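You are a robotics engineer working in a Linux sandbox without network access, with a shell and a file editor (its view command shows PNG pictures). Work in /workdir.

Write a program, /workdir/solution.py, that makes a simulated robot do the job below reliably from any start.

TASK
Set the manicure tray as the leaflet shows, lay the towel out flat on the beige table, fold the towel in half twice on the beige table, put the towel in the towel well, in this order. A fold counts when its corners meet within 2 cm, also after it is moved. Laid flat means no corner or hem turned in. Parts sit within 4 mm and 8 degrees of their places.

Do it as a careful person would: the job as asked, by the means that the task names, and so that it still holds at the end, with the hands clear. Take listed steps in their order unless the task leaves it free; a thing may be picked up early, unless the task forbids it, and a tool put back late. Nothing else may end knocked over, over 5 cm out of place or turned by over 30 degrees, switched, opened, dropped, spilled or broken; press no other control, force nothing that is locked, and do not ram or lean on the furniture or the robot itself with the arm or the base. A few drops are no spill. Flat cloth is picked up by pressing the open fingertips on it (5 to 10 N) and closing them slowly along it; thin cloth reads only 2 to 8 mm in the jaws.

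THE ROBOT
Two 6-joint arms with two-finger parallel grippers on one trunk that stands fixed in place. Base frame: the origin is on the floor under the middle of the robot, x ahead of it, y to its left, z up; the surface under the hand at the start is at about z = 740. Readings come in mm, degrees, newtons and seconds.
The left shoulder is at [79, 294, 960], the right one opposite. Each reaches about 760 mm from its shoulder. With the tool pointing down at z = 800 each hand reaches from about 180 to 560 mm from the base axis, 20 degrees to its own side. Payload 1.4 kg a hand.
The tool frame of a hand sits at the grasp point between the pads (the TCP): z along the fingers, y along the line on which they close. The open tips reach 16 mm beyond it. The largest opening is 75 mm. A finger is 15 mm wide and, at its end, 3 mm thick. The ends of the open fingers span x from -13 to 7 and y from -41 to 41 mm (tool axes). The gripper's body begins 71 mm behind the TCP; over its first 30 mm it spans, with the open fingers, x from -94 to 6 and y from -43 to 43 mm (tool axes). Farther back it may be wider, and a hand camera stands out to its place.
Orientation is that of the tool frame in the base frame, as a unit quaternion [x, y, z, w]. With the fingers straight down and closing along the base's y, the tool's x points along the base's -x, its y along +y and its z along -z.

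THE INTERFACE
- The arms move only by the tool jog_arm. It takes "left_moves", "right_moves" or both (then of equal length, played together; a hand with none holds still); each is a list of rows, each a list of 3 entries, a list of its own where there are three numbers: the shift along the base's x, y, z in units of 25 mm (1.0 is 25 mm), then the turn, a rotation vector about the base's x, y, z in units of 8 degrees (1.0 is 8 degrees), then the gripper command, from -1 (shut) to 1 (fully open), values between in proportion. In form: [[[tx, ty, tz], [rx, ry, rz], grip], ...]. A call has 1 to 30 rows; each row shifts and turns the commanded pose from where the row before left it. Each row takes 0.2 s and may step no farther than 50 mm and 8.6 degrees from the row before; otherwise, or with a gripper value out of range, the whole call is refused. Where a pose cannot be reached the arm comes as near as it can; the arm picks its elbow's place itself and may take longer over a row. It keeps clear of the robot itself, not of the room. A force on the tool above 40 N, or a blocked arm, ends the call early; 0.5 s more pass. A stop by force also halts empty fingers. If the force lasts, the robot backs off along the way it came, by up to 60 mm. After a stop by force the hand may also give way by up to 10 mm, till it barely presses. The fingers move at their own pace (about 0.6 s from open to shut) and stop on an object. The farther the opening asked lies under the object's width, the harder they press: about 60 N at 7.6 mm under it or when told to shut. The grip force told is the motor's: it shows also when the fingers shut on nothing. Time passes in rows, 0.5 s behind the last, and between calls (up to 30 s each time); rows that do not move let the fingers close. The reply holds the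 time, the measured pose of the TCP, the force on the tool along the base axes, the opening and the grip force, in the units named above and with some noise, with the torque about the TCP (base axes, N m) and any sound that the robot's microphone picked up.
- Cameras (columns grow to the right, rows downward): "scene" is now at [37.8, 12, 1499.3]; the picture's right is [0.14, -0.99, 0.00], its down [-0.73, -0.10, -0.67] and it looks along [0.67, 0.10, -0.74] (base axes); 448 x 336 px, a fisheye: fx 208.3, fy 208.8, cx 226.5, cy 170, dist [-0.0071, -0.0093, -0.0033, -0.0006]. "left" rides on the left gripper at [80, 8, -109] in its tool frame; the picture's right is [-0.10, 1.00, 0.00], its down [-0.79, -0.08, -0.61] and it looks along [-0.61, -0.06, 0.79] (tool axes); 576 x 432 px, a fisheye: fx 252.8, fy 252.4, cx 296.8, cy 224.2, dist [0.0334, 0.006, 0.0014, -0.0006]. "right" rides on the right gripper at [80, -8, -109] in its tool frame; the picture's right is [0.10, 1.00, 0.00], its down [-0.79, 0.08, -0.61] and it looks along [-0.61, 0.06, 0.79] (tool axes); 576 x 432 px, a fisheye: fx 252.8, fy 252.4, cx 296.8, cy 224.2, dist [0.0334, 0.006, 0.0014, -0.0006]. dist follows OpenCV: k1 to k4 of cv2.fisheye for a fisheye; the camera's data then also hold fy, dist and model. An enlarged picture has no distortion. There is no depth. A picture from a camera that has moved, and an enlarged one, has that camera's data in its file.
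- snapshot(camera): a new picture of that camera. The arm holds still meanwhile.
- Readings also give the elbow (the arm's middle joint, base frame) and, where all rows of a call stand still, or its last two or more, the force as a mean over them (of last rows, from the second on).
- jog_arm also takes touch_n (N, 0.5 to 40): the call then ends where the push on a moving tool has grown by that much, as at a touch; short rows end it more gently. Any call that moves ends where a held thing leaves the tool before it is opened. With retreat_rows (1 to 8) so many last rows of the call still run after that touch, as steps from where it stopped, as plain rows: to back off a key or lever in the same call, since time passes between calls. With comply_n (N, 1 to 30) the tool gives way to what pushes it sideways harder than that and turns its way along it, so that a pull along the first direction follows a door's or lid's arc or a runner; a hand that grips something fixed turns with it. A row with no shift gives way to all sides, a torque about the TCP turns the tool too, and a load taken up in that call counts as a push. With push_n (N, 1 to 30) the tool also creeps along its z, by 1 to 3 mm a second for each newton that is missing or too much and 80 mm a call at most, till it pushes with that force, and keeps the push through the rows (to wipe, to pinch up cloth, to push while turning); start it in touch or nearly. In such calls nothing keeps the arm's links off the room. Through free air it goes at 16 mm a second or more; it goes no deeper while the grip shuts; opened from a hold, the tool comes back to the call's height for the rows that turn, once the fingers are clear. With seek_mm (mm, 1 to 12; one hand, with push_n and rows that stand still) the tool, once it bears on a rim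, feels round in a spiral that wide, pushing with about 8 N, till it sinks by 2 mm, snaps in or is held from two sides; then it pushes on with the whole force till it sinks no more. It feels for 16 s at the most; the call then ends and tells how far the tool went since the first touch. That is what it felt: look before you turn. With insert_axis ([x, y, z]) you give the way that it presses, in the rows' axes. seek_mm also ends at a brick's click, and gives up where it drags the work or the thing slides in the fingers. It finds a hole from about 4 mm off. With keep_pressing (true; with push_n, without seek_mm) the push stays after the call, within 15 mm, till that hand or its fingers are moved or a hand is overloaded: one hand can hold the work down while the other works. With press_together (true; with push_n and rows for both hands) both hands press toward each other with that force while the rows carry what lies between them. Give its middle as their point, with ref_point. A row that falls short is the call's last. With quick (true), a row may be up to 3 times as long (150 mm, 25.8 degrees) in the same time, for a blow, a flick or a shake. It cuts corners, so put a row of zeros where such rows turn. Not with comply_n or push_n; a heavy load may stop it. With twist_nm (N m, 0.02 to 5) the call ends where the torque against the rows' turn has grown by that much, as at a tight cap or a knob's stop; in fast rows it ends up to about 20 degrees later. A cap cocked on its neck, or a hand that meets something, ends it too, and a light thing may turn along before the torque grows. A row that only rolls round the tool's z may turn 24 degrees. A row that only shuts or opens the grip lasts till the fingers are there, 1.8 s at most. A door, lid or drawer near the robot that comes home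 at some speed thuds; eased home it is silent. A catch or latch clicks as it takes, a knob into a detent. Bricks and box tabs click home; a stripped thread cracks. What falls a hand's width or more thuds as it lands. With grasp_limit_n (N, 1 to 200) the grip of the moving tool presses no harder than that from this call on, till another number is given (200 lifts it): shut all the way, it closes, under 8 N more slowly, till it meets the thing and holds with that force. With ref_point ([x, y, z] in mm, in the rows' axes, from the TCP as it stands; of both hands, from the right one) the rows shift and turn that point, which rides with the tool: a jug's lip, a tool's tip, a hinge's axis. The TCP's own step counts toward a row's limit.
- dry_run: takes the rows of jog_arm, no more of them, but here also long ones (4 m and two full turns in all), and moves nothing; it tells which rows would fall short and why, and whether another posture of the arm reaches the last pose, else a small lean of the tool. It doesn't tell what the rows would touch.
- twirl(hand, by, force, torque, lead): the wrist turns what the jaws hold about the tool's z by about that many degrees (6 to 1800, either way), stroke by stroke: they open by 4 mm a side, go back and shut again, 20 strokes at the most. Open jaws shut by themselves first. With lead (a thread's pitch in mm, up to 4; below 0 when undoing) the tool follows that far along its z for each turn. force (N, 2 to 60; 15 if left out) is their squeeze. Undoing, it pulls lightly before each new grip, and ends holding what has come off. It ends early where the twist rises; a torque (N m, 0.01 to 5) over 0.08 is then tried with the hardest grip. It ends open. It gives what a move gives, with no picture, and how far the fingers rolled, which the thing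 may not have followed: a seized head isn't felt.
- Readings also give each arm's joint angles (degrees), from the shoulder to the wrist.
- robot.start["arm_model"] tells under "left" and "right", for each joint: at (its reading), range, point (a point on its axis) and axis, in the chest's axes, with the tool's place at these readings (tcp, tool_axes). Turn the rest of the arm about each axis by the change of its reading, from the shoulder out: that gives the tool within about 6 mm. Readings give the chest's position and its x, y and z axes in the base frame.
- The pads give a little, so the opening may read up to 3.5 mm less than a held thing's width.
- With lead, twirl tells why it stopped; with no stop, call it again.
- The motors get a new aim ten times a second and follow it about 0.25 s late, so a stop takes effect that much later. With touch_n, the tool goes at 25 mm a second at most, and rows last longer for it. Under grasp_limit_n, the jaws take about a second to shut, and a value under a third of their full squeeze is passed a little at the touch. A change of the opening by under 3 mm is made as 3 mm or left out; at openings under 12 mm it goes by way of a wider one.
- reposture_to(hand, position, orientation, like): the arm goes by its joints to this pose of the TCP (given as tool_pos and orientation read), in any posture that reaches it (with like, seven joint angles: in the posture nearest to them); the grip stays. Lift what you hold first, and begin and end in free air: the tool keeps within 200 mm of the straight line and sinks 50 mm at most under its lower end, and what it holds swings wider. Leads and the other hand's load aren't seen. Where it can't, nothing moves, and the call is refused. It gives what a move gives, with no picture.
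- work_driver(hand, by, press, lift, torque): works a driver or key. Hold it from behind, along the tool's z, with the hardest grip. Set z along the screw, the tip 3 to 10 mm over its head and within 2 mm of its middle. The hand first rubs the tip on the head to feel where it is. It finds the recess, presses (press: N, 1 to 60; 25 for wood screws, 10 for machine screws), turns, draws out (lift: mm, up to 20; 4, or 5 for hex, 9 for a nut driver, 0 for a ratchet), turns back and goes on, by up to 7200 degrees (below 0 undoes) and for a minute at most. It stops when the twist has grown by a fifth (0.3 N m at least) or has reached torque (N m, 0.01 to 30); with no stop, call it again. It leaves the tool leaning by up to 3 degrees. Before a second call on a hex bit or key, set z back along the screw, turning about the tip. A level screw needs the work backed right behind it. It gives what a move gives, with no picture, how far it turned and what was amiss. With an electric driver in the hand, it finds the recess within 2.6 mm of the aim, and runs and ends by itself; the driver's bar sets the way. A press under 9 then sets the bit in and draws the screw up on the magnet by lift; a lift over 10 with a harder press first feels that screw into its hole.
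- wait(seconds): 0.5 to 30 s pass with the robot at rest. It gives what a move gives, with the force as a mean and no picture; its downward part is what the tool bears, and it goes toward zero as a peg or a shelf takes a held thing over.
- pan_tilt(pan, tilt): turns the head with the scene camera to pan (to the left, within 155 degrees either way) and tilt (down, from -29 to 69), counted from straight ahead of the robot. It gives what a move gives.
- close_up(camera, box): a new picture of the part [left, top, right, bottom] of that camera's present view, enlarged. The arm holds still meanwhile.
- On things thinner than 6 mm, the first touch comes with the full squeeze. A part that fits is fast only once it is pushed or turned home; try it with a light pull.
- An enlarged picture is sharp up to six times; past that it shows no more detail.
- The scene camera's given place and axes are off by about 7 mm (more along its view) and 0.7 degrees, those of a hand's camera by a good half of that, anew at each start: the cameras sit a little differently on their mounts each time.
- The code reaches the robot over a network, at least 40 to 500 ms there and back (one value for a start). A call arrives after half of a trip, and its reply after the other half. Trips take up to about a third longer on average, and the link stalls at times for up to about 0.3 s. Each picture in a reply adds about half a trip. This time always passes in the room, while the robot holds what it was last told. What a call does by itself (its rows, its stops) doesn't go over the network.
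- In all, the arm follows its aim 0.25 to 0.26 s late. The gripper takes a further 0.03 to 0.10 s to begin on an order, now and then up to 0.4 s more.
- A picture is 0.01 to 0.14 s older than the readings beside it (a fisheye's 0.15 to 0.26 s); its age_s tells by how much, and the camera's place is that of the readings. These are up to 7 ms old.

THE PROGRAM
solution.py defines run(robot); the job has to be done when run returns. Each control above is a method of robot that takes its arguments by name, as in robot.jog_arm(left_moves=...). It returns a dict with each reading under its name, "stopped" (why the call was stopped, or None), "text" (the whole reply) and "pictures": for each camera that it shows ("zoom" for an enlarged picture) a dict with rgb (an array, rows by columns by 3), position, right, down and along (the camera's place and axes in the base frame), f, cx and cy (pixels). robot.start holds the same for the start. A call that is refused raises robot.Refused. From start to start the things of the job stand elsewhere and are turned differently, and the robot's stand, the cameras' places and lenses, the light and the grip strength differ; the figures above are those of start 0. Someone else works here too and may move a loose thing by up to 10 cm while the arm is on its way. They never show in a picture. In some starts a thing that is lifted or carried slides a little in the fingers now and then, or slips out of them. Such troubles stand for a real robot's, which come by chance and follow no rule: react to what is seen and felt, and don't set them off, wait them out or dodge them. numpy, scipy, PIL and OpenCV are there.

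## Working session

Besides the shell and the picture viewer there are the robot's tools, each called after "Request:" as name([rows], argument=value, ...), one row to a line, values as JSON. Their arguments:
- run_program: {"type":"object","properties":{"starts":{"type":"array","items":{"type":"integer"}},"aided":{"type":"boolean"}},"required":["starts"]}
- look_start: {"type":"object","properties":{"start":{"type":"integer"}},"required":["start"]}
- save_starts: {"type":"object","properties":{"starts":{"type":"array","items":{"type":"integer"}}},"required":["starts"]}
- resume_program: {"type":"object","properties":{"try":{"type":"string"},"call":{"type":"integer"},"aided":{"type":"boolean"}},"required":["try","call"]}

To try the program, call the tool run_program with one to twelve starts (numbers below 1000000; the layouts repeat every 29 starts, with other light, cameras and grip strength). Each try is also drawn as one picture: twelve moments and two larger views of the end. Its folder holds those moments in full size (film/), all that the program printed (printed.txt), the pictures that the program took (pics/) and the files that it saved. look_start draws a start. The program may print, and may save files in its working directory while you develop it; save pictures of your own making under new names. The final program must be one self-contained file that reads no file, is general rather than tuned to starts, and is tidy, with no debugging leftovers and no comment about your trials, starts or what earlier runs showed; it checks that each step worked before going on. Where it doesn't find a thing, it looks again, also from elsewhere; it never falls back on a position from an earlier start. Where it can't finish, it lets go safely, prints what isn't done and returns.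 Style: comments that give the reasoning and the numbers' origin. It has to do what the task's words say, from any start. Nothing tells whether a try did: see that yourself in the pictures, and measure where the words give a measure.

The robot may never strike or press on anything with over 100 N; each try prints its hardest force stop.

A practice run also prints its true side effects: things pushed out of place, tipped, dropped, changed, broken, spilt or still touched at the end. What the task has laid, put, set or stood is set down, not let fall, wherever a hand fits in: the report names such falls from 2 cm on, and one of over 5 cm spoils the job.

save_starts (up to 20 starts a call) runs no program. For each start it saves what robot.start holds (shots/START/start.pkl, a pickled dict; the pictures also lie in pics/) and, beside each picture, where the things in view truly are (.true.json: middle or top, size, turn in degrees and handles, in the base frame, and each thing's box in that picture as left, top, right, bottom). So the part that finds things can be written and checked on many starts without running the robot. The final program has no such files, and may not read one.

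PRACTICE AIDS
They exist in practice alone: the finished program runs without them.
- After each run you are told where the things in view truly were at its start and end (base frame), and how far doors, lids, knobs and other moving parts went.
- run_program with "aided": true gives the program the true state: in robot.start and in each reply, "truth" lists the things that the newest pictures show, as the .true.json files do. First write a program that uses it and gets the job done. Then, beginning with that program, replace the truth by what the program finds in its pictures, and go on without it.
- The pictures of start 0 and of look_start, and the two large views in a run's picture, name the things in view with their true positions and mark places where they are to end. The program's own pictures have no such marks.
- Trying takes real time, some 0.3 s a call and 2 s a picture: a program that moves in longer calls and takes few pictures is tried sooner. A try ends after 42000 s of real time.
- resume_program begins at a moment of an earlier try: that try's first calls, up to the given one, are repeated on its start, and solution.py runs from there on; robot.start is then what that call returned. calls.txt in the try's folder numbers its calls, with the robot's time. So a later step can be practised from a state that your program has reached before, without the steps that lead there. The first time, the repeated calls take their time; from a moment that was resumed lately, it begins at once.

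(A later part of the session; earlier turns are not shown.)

```bash
cd /workdir && cat src/o_fold.py
```

```text
# Length and width of the towel folded once and twice, with the layers' thickness and the tubes at the creases.
FOLDED = {1: (175.0, 270.0), 2: (182.0, 142.0)}
# In the second fold the inner layer needs 22 mm less cloth: half a turn round a layer and the air beside it.
# So that this does not add up at one corner, the first fold lays its hem half of that toward the side that stays.
SHIFT = 11.0
EDGE_DEPTH = 44.0                               # the second fold pins both layers this far from their edge
PILE_DEPTH = 52.0                               # four layers need this much to buckle up between the fingers


class Folding:
    """Folds the flat towel twice and puts it in the well.

    Each flap is let go a little above the layer under it: there the pinched loop springs
    open freely, while on the cloth it would stay as a wave or drag that layer along."""

    def __init__(self, setting):
        self.setting, self.rig, self.towel = setting, setting.rig, Towel(setting.rig)
        self.hands, self.arm = self.towel.hands, self.towel.left
        self.folds, self.redone, self.aim, self.true, self.opened = 0, 0, SHIFT, False, False
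        self.tray = self.well = self.to_holes = self.side = self.site = self.far_edge = None

    def follow_tray(self):
        """Looks whether the tray is still in its place, and lays the work out anew if it is not."""
        self.rig.rest_both()
        with contextlib.suppress(Trouble):
            self.setting.follow_tray()
        if self.tray is None or np.abs(wrap(self.rig.tray - self.tray)).max() > 8:
            self.tray, self.towel.site = self.rig.tray, self.towel.choose_site()
            self.side, self.site = self.choose_site()
        R, p = tray_pose(self.rig.tray)
        self.well, self.to_holes = (p + R @ at(WELL_CENTRE, 0))[:2], R[:2, 1]

    def edge_hold(self, side, middle, ahead, length, width):
        """Where the second fold takes the left edge (side 1) or the right one: both layers, near its middle."""
        outward = side * left_of(ahead)
        return middle + (70 - length / 2) * ahead + (width / 2 - EDGE_DEPTH) * outward, -outward, EDGE_DEPTH + 14, 2, 10

    def choose_site(self):
        """The side at which the second fold starts, and a site with room for that even if the towel lands 12 mm off."""
        best = np.inf, 1, self.towel.site
        for cost, site in sites(self.rig, 210):
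            for side in (1, -1):
                total = cost + 0.5 * max(290 - site.origin[0], 0)
                for off in (12, 0):
                    ways = total < best[0] and self.hands.pinches(self.arm, *self.edge_hold(side, site.at(100, 130 + side * off), site.ahead, 172, 266))
                    total += 0.12 * ways[0].cost if ways else 50 if off else np.inf
                best = min(best, (total, side, site), key=lambda choice: choice[0])
        return best[1:]

    def count_folds(self, outline):
        """Only a towel that has been laid flat and folded counts; a heap may have the same outline."""
        sizes = outline.rectangle()[2]
        like = [times for times, size in FOLDED.items() if np.abs(sizes - size).max() < 24 and outline.area > 0.8 * sizes.prod()]
        return like[0] if like and self.folds else 0

    def near_corner(self, outline, side):
        """The folded towel's near left corner (side 1) or its near right one, and the ways ahead and outward there."""
        middle, ahead, (length, width) = outline.rectangle()
        return middle - length / 2 * ahead + width / 2 * side * left_of(ahead), ahead, side * left_of(ahead)

    def first_fold_error(self, outline):
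        """By how many mm the upper hem is shifted too far, from the towel's width and from the strip that it bares.

        Flush layers look 260 mm wide, and 3.5 mm more if the upper one stands out on the left, away from the head."""
        stands_out = 1.2 * (outline.sides()[2][1] - 261.7 + 1.7 * self.side)
        return (stands_out + self.towel.set_back(outline, *self.near_corner(outline, self.side)) + 2) / 2 - SHIFT

    def second_fold_gap(self, outline):
        """About how far apart the four corners lie, by the top layer's two edges and by how far the flap has overshot."""
        corner, ahead, outward = self.near_corner(outline, -self.side)
        gaps = [self.towel.set_back(outline, corner, ahead, outward), self.towel.set_back(outline, corner, -outward, -ahead) - 1]
        if self.far_edge is not None:
            # The pinch draws the whole towel 6 mm its way, and that edge stood out by half the shift before.
            gaps.append((outline.points[outline.nearest(self.far_edge + 10 * outward)] - self.far_edge) @ outward + 6 + SHIFT / 2)
        return max(gaps)

    def is_true(self, outline):
        """Whether the corners meet with a margin for the next move. Each fold that is made anew is judged more mildly."""
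        if np.abs(outline.rectangle()[2] - FOLDED[self.folds]).max() > 14:
            return False
        if self.folds == 2:
            return self.second_fold_gap(outline) < min(18 + 0.4 * self.redone, 20)
        error = self.first_fold_error(outline)
        if abs(error) < 5.8 + 0.6 * self.redone:
            return True
        # About half of such an error comes from the arms' postures, and would come again.
        self.aim = np.clip(self.aim - error / 2, SHIFT - 5, SHIFT + 5)
        return False

    def unfolding(self, outline):
        """The step that opens the towel by its top layer alone, and with what; None if the hands cannot get at that.

        A loose layer is 6 mm thick, and the outer finger keeps some mm clear of those that are to stay."""
        corner, ahead, outward = self.near_corner(outline, -self.side)
        holds = [[(mm, corner + (DEPTH + 5) * ahead - across * outward, ahead, DEPTH + 19, 2 * self.folds, 30)
                  for mm in (18, 32, 48) for across in [abs(end - mm) + 4 + 12 * (self.folds == 2)]] for end in (0, TOWEL_SHORT - 4)]
        if self.folds == 2:
            holds = [hold[1:] for hold in holds[0] if self.hands.pinches(self.arm, *hold[1:])]
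            return holds and (self.towel.draw_corner, (holds[0], 24.0))
        hem = Hem(outline.end(left_of(ahead) - ahead), outline.end(-left_of(ahead) - ahead))
        hem.ends, hem.skim = holds[::self.side], 10.5
        return self.towel.plan_hem(hem) and (self.towel.lay_flat, (hem,))

    def beyond_well(self, outline):
        """By how many mm the outline passes the well's rim."""
        return (np.abs((outline.points - self.well) @ np.c_[left_of(self.to_holes), self.to_holes]) - WELL_HALF).max()

    def first_fold(self, hem):
        """Hangs the towel from its near hem, lays its lower half down, and brings the held hem back to the free one."""
        towel, site = self.towel, self.site
        towel.take_hem(hem)
        towel.carry_hem(hem, [(40, HANG + 45), (-10, HANG + 45)], 24, still=4, site=site)
        # The way goes a little too far at first, so that the free hem is drawn out flat.
        towel.carry_hem(hem, [(0, HANG + 10), (70, HANG - 10), (140, HANG - 55), (225, 122), (205, 132)], 14, 1, site=site)
        # The left upper arm may hide the free hem's left corner, so the hem is followed from the right one.
        outline = towel.see()
        corner = outline.end(-site.ahead - site.left)
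        side = outline.stretch(corner.index - 220, corner.index - 15)
        across = unit(side[:60].mean(0) - side[-60:].mean(0))
        if not corner.crisp or np.ptp(side @ left_of(across)) > 9 or across @ site.left < 0.95:
            towel.lay_down(hem, HANG)
            raise Trouble("the free hem has not come down flat")
        # Pinched corners land 6 mm to the left of where they are aimed.
        landed = Site(side.mean(0) + ((corner.xy - side.mean(0)) @ across - 6 - self.aim * self.side) * across, -left_of(across))
        self.folds = 1
        # A taut hem would make the corners jump as they are let go.
        hem.across[towel.left] -= TAUT
        towel.carry_hem(hem, [(166, 130), (104, 86), (DEPTH - 1, DROP)], 10, 1, site=landed)
        self.hands.settle()
        self.hands.let_go({arm: -landed.ahead for arm in hem.holds})

    def second_fold(self, outline):
        """Takes both layers at a side edge, near their corners, and lays them over on the other edge."""
        middle, ahead, (length, width) = outline.sides()
        hold = self.edge_hold(self.side, middle, ahead, length, width)
        outward, reach = -hold[1], width / 2 - EDGE_DEPTH
        near = hold[0] - reach * outward
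        self.hands.take(self.arm, *hold, check=self.towel.still_there)
        self.far_edge = outline.points[outline.nearest(middle + (22 - length / 2) * ahead - width / 2 * outward)]
        # The inner layers stand out, and seen from the head, more so on the left; the outer one is aimed short of them.
        short = 13.5 - 2.5 * self.side
        # Up and down at about 45 degrees the flap hangs slack and pulls at nothing.
        way = [(0.8 * reach, 30), (0, reach + 14), (short - 6 - 0.55 * reach, 0.45 * reach + 30), (short - reach, 44)]
        self.hands.carry({self.arm: [at(near + s * outward + 2 * ahead, TABLE_Z + z) for s, z in way]}, 10, {self.arm: -outward}, 2)
        self.hands.settle()
        self.hands.let_go({self.arm: -outward})

    def put_in_well(self, outline):
        """Carries the towel by its four hems, which keeps them in place, and draws it in over a rim so that it trails."""
        arm, hands, floor = self.arm, self.hands, TABLE_Z + TRAY_FLOOR
        middle, ahead, (length, _) = outline.rectangle()
        hold, hang, lengthwise = length / 2 - PILE_DEPTH, length - PILE_DEPTH, left_of(self.to_holes)
        pinch = hands.take(arm, middle - hold * ahead, ahead, PILE_DEPTH + 15, 4.7, 10, check=self.towel.still_there)
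        over = middle + (0.6 * hang - hold) * ahead
        hands.carry({arm: [at(middle + (10 - hold) * ahead, TABLE_Z + 50), at(over, TABLE_Z + hang + 15), at(over, 1000)]}, 14, {arm: ahead}, 2)
        for lead in sorted((lengthwise, -lengthwise), key=lambda way: abs(wrap(pinch.closing(-way) - 90 - arm.heading(self.well)))):
            way = [at(self.well + (hold + s) * lead, z) for s, z in
                   ((-200, 1000), (-200, floor + hang + 50), (-130, floor + 125), (-55, floor + 72), (0, floor + 36))]
            try:
                hands.carry({arm: way}, 12, {arm: -lead}, 2, exact=True)
                return hands.let_go({arm: lead})
            except NoWay:
                continue
        hands.carry({arm: [at(over, TABLE_Z + hang + 50), at(middle - (hold + 20) * ahead, TABLE_Z + 36)]}, 12, {arm: ahead}, 2)
        hands.let_go({arm: -ahead})
        raise Trouble("the hand finds no way into the well")

    def choose(self, outline, done):
        """The next step, and with what."""
        towel = self.towel
        opening = self.folds > 0 and done[-1] in (towel.lay_flat, towel.draw_corner)
        folded, self.folds = self.folds > 0 and not opening, self.count_folds(outline)
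        # A towel that still looks folded after it was opened has a corner caught underneath.
        self.opened = self.folds > 0 and (opening or self.opened)
        if self.folds:
            stuck, self.true = self.opened or done[-4:] == [None] * 4, not self.opened and self.is_true(outline)
            back = (stuck or not self.true) and done[-6:] != [None] * 6 and self.unfolding(outline)
            self.far_edge, self.redone = None, self.redone + bool(back)
            if back:
                return back
            if not stuck:
                return self.second_fold if self.folds == 1 else self.put_in_well, (outline,)
        step, arguments = towel.next_step(outline, done, folded or self.opened)
        if step == towel.lay_flat and towel.is_flat(outline) and towel.plan_hem(*arguments, self.site):
            return self.first_fold, arguments
        return step, arguments

    def finish(self):
        """Looks, and takes the step that what it sees calls for, till the towel is in the well.

        Tells whether its corners were seen to meet."""
        towel, done = self.towel, []
        for _ in range(80):
            try:
                if done[-1:] == [self.put_in_well]:
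                    if self.beyond_well(towel.look(TABLE_Z + 22)) < 12:
                        return self.true
                    raise Trouble("it lies over the well's rim")
                self.follow_tray()
                step, arguments = self.choose(towel.look(), done)
                step(*arguments)
                done.append(step)
            except Trouble as trouble:
                print("Towel:", trouble)
                done.append(None)
                with contextlib.suppress(Trouble):
                    towel.put_down()
            if self.hands.held:
                raise Trouble("the towel cannot be laid down again")
        raise Trouble("the towel would not lie flat and fold")
```

```bash
cd /workdir && cat src/m_cloth.py
```

```text
CLOTH_Z = TABLE_Z + 4.0                         # the top of one layer
LAYER = 3.0                                     # one layer's thickness under a finger
# Let go from this height, a pinched loop springs open; on the table it would stay as a wave or roll under.
DROP = 34.0


class Pinch:
    """Where the hand stands as it closes on cloth.

    On a heap (no layers given) both fingers close on xy. At a hem the inner finger
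    pins the layers at xy while the outer one sweeps along the table and pushes them up.
    If that one skims so many mm over the table, the layers under it stay where they are."""

    def __init__(self, xy, inward, yaw, pitch, opening, layers, skim):
        self.xy, self.inward, self.opening, self.layers, self.skim = np.array(xy[:2]), inward, opening, layers, skim
        self.yaw, self.pitch, self.R, self.edge = yaw, pitch, tool_R(yaw, pitch), np.clip(0.6 * pitch - 3, -9, 6)
        self.hold = np.array([self.edge, 0.0, 13.0])        # where the cloth leaves the fingers (tool axes)
        self.cost = self.askew = 0.0

    def pose(self, width):
        # The hand leans so that both fingers bear, till the cloth has buckled up between them.
        width = max(width, 5.0 + 2 * LAYER * self.layers)
        turn = rot(np.cross(self.inward, UP) * math.asin((LAYER * self.layers - self.skim) / max(width, 0.6 * self.opening)))
        middle = at(self.xy, TABLE_Z + LAYER * max(self.layers, 1)) - turn @ self.inward * width / 2 * (self.layers > 0)
        return middle - turn @ self.R @ [self.edge, 0, TIP], turn @ self.R

    def hover(self):
        p, R = self.pose(self.opening)
        return p + 45 * UP, R

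    def turned(self, inward):
        """The tool's axes once the cloth is turned, lying level, to run along inward."""
        return rz(direction(inward) - direction(self.inward) + self.askew) @ self.R

    def closing(self, inward):
        return direction(self.turned(inward)[:, 1])


class Postures:
    """Ways for an arm to hold cloth at about one point, with their costs."""

    def __init__(self, points, axes, joints, gaps, cost=None, shapes=None):
        self.points, self.axes, self.joints, self.gaps, self.cost, self.shapes = points, axes, joints, gaps, cost, shapes


class Carriage:
    """The postures in which an arm can hold cloth along a way, and the best run through them."""

    PITCH, ROLL, SPIN = combinations([-20, -10, 0, 12, 25, 38, 50, 62, 75, 90], [-40, -25, -12, 0, 12, 25, 40], range(-108, 109, 18))
    # Where the hand has no room, the cloth may be held this far off the way.
    DODGES = np.array([[0, 0, 0], [0, 15, 8], [0, -15, 0], [0, 0, 25], [-30, 10, 0], [0, 15, 45], [-60, 15, 10], [0, 0, 75]], float)

    LEANS = np.array([ry(a) @ rx(b) for a in (-30, -20, -10, 0, 10, 20, 30) for b in (-12, 0, 12)])

    def __init__(self, room, arm, pinch, points, inward, level):
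        self.layers = [Postures(points[:1], arm.pose()[1][None], arm.joints()[None], room.gaps_to_things(arm, [arm.joints()], 10.0)[0])]
        hold, wanted = pinch.hold, pinch.R if inward is None else pinch.turned(inward)
        for k, point in enumerate(points[1:], 1):
            R = np.vstack([tool_R(arm.heading(point), self.PITCH, self.ROLL) @ rz(self.SPIN), wanted @ self.LEANS])
            # Jaws that end turned against the cloth, or that slant it, leave it twisted.
            late = (k / (len(points) - 1)) ** 4
            slant, turn = np.degrees(np.arccos(np.clip(R[:, 2] @ wanted[2], -1, 1))), wrap(direction(R[..., 1]) - direction(wanted[:, 1]))
            awkward = (0, late, 1)[level] * 0.025 * slant ** 2 + (inward is not None) * late * (0.02 * turn ** 2 + 0.5 * (level > 0) * np.abs(turn))
            found = []
            for dodge in self.DODGES:
                joints = arm.inverse(point + dodge - R @ hold, R)
                # Only postures that the arm can get to from the last point are worth testing.
                some = (arm.margin(joints) > 3) & (spatial.distance.cdist(joints, self.layers[-1].joints, "chebyshev").min(1) < 45)
                if some.any():
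                    gaps, (centres, radii) = room.gaps_to_things(arm, joints[some], 10.0)
                    cost = awkward[some] + strain(arm, joints[some]) + nearness(gaps) + (0.4 + 0.6 * late) * np.linalg.norm(dodge)
                    best = np.argsort(cost)[:400]
                    found.append((np.tile(point + dodge, (len(best), 1)), R[some][best], joints[some][best], gaps[best],
                                  cost[best], centres[:, best].swapaxes(0, 1)))
                    if cost.min() < 25 + 0.7 * np.linalg.norm(dodge):
                        break
            if not found:
                raise NoWay("the cloth cannot be carried so far")
            *columns, centres = map(np.concatenate, zip(*found))
            self.layers.append(Postures(*columns, (centres.swapaxes(0, 1), radii)))
        self.keys = self.shapes = None

    def choose(self, others=None, caution=0.0):
        """Picks tool axes that change little and keep clear of the other arm's shapes."""
        best, backs = np.zeros(1), []
        for k, (last, layer) in enumerate(zip(self.layers, self.layers[1:])):
            turn = np.arccos(np.clip((layer.axes.reshape(-1, 9) @ last.axes.reshape(-1, 9).T - 1) / 2, -1, 1))
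            # The camera, 150 mm from the cloth, must not swing farther than there is room at both ends.
            swing = np.clip(150 * turn - np.clip(layer.gaps[:, None], 8, None) - np.clip(last.gaps, 8, None), 0, None)
            total = (best + 0.008 * np.degrees(turn) ** 2 + 0.05 * swing ** 2
                     + 0.002 * spatial.distance.cdist(layer.joints, last.joints, "sqeuclidean"))
            best = total.min(1) + layer.cost + (nearness(gaps_between(layer.shapes, others[k]) - caution) if others else 0)
            backs.append(total.argmin(1))
        k, self.keys, self.shapes = best.argmin(), [], []
        for layer, back in zip(self.layers[:0:-1], backs[::-1]):
            self.keys.insert(0, (layer.points[k], layer.axes[k]))
            self.shapes.insert(0, (layer.shapes[0][:, k], layer.shapes[1]))
            k = back[k]
        self.keys.insert(0, (self.layers[0].points[0], self.layers[0].axes[0]))


class ClothHands:
    """Pinching, carrying and letting go of cloth with one hand or both."""

    def __init__(self, rig):
        self.rig, self.room = rig, rig.room
        self.held = {}                          # the pinch of each arm that holds cloth
        self.ends = {}

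    def pinches(self, arm, xy, inward, opening, layers=0, give=40, end=None, beside=(), skim=0.0):
        """The ways to pinch at xy, closing within give degrees of inward, the best first.

        With end, (place, inward), the wrist must also have room to turn the cloth that way;
        beside are the shapes of the other arm where that is to come."""
        found = []
        for off, sense, pitch in zip(*combinations(range(-give, give + 1, 10), (-90, 90), (-30, -20, -10, 0, 10, 20, 30, 38, 44, 49))):
            way = rz(off) @ at(inward, 0)
            pinch = Pinch(xy, way, direction(way) + sense, pitch, opening, layers, skim)
            pinch.askew, pinch.cost = off, 16 * (off / max(give, 1)) ** 2 + 0.012 * pitch ** 2 * (1.5 if pitch < 0 else 1)
            if end:
                pinch.cost += min(0.1 * max(abs(wrap(pinch.closing(end[1]) - 90 - arm.heading(end[0]))) - 95, 0) ** 2, 120)
            found.append(pinch)
        costs = np.array([pinch.cost for pinch in found])
        for width, poses in ((opening, [p.hover() for p in found]), (opening, [p.pose(opening) for p in found]),
                             (10.0, [p.pose(10.0) for p in found])):
            joints = arm.inverse(*map(np.array, zip(*poses)))
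            costs[arm.margin(joints) < 2] = np.inf
            some = costs < 300
            if some.any():
                gaps, shapes = self.room.gaps_to_things(arm, joints[some], width)
                for other in [self.room.other_arm(arm), *beside]:
                    gaps = np.minimum(gaps, gaps_between(shapes, other))
                costs[some] += (nearness(gaps) + strain(arm, joints[some])) / 3
        if end and layers and some.any():
            # A hand that has to slant at the end lets its corner fall some mm off.
            R, holds = (np.array(column)[some] for column in zip(*[(pinch.turned(end[1]), pinch.hold) for pinch in found]))
            joints = arm.inverse(at(end[0], TABLE_Z + DROP) - np.einsum("kij,kj->ki", R, holds), R)
            costs[some] += np.minimum(nearness(self.room.gaps_to_things(arm, joints, 10.0)[0]) + strain(arm, joints), 20)
        for pinch, cost in zip(found, costs):
            pinch.cost = cost
        return [found[k] for k in np.argsort(costs) if costs[k] < 300]

    def take(self, arm, xy, inward, opening, layers=0, give=40, end=None, beside=(), check=None, skim=0.0):
        """Pinches the cloth; jaws that stay empty try again, wider and deeper.

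        A heap looks longer than it is by its height's shadow, so there they try nearer to the head."""
        for more in (0.0, 7.0, 14.0):
            deeper = xy + more * (inward if layers else -3 * unit(xy))
            ways = self.pinches(arm, deeper, inward, min(opening + more, 75.0), layers, give, end, beside, skim)
            for pinch in ways[:2] + ways[3::4][:4]:
                try:
                    down = [arm.inverse(*pinch.pose(mm)) for mm in (pinch.opening, 10.0)]
                    self.room.travel(arm, arm.inverse(*pinch.hover()), pinch.opening, then=down)
                    break
                except NoWay:
                    continue
            else:
                raise Trouble("the %s hand cannot get at the cloth" % arm.hand)
            if check and not more:
                check()
            self.held[arm] = pinch
            width = self.pinch(arm, pinch)
            # One layer mostly reads 4 to 6 mm, and two read 7 or more.
            if EMPTY + 0.5 < width < (6.8 if skim and more < 14 else 12 + 2 * layers):
                return pinch
            skim += 2.5 * np.sign(skim * (width - 5))
            self.let_go({arm: np.zeros(2)}, width + 30)
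            if width > 12:
                # From a thick bunch the towel would stand out sideways and sweep over the tray.
                raise Trouble("the %s hand took a whole bunch" % arm.hand)
        raise Trouble("the %s hand got no cloth" % arm.hand)

    def pinch(self, arm, pinch):
        """Presses the open tips on the cloth and closes them slowly; returns what the jaws read."""
        p, R = pinch.pose(pinch.opening)
        arm.through([(p + 12 * UP, R)], step=12.0)
        arm.settle(p + 12 * UP, R, mm=1.5, tries=2)
        way = arm.commands(arm.solve(line([arm.pose(), (p, R)], 4.0)))
        push = arm.pressing([0, 0, -max(6.0, 3.5 + pinch.layers)])
        widths = list(np.arange(pinch.opening - 4, 4, -4.0)) + [0.0] * 3
        closing = arm.commands(arm.solve([pinch.pose(mm) for mm in widths]), arm.inverse(p, R))
        try:
            drive({arm: (way + [way[-1] + push * k for k in (0.5, 1, 1)] + [q + push for q in closing],
                         [grip_for(mm) for mm in [pinch.opening] * (3 + len(way)) + widths])}, grasp_limit_n=200)
        except Trouble:
            if arm.opening >= EMPTY:
                raise
        return arm.opening

    def holding(self, arm):
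        p, R = arm.pose()
        return p + R @ self.held[arm].hold

    def plan_carry(self, ways, spacing, step, inward, level):
        """True joint angles for each row, {arm: joints}, that take the cloth along its ways."""
        points = {arm: np.vstack([self.holding(arm), way]) for arm, way in ways.items()}
        length = np.max([np.linalg.norm(np.diff(p, axis=0), axis=1) for p in points.values()], 0)
        marks = np.concatenate([[0.0]] + [k + np.linspace(0, 1, int(mm / spacing) + 2)[1:] for k, mm in enumerate(length)])
        runs = {arm: Carriage(self.room, arm, self.held[arm], np.array([np.interp(marks, np.arange(len(p)), c) for c in p.T]).T,
                              inward and inward[arm], level) for arm, p in points.items()}
        first, second = list(runs.values())[0], list(runs.values())[-1]
        if first is second:
            first.choose([self.room.other_arm(*ways)] * len(marks), self.room.caution)
        else:
            # Each arm in turn makes the best of where the other has chosen to be.
            second.choose()
            for one, other in ((first, second), (second, first)) * 2:
                one.choose(other.shapes, self.room.caution)
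        keys = {arm: run.keys for arm, run in runs.items()}
        rows = np.max([[max(mm / step, deg / 6.0, 0.5) for mm, deg in map(pose_gap, way[:-1], way[1:])] for way in keys.values()], 0)
        ends = np.r_[0, np.cumsum(rows)]
        # Speed rises over the first three rows and falls over the last three, so that the cloth swings little.
        count = int(ends[-1]) + 4
        speed = np.minimum(1, np.minimum(np.arange(count) + 1, count - np.arange(count)) / 4)
        times = np.interp(np.cumsum(speed) / speed.sum() * ends[-1], ends, np.arange(len(ends)))
        poses = {arm: [between(way[k], way[k + 1], t - k) for t in times for k in [min(int(t), len(way) - 2)]] for arm, way in keys.items()}
        return {arm: arm.solve([(p - R @ self.held[arm].hold, R) for p, R in way]) for arm, way in poses.items()}

    def cleared(self, arm, joints):
        """The way, bent round what it would graze between its planned points; None if 40 mm do not suffice."""
        need = min(self.room.gaps_to_things(arm, [arm.joints()], 10.0)[0][0], 6.0) - 5

        def lacks(way):
            return np.maximum(need - self.room.gaps_to_things(arm, way, 10.0)[0], 0) + 100 * (arm.margin(way) < -2)

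        joints = np.array(joints)
        for _ in range(5):
            if not lacks(joints).any():
                return list(joints)
            (p, R), bump = arm.forward(joints), np.exp(-((np.arange(len(joints)) - lacks(joints).argmax()) / 3.0) ** 2)
            joints = min((arm.inverse(p + np.outer(bump, d), R) for d in 10 * np.vstack([np.eye(3), -np.eye(3)])), key=lambda way: lacks(way).sum())
        return None

    def carry(self, ways, step=20.0, inward=None, level=0, still=2, exact=False):
        """Takes the held cloth through points, {arm: points}, the hands in step with each other.

        With inward, {arm: direction}, the hands turn the cloth so; with level 1 it ends level, with 2 it stays so.
        With exact, nothing moves unless they can end within 18 mm and 15 degrees of what is asked."""
        for caution, spacing in ((0.0, 65.0), (10.0, 40.0), (24.0, 28.0)):
            with self.room.careful(caution):
                joints = self.plan_carry(ways, spacing, step, inward, level)
            joints = {arm: self.cleared(arm, way) for arm, way in joints.items()}
            if all(joints.values()) and allowed(joints):
                break
        else:
            raise NoWay("no clear way to carry the cloth")
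        for arm, way in joints.items() if exact else ():
            (p, R), pinch = arm.forward(way[-1]), self.held[arm]
            if np.linalg.norm(p + R @ pinch.hold - ways[arm][-1]) > 18 or abs(wrap(direction(R[:, 1]) - pinch.closing(inward[arm]))) > 15:
                raise NoWay("the hand cannot bring the cloth there")
        commands = {arm: arm.commands(way) for arm, way in joints.items()}
        self.ends = {arm: arm.forward(way[-1]) for arm, way in joints.items()}
        drive({arm: (way + way[-1:] * still, [arm.grip] * (len(way) + still)) for arm, way in commands.items()})
        if min(arm.opening for arm in ways) < EMPTY:
            raise Trouble("the cloth slipped out")

    def settle(self):
        """Makes up for what the hands have fallen short of the end of their last way."""
        for arm, pose in self.ends.items():
            arm.settle(*pose, mm=1.5, tries=2)

    def let_go(self, ways, opening=50.0, wipe=0.0):
        """Opens with the inner finger at rest, then wipes the hem outward and rises; {arm: outward}."""
        plans = {}
        for arm, outward in ways.items():
            p, R = arm.pose()
            out = at(outward, 0)
            spread = (opening - arm.opening) / 2 * abs(R[:, 1] @ out)
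            offsets = [out * spread * t for t in (0.2, 0.5, 0.8, 1, 1)] + [out * (spread + wipe * t) + 8 * UP for t in (0, 0.33, 0.66, 1)]
            offsets += [offsets[-1] + mm * UP for mm in (10, 25, 45)]
            joints = [arm.joints()]
            least = min(self.room.gaps(arm, joints, opening)[0] - 1, 12.0)
            for d in offsets:
                # Where a thing or a joint's limit is in the way, the hand only rises.
                here = arm.forward(joints[-1])[0]
                for q in (arm.inverse(p + d, R), arm.inverse(at(here, p[2] + d[2]), R), joints[-1]):
                    if arm.margin(q) > 0 and self.room.gaps(arm, [q], opening)[0] > least:
                        break
                joints.append(q)
            widths = arm.opening + (opening - arm.opening) * np.minimum(1, np.arange(1, len(joints)) / 3.5)
            plans[arm] = arm.commands(joints[1:]), [grip_for(mm) for mm in widths]
            self.held.pop(arm, None)
        drive(plans)
```

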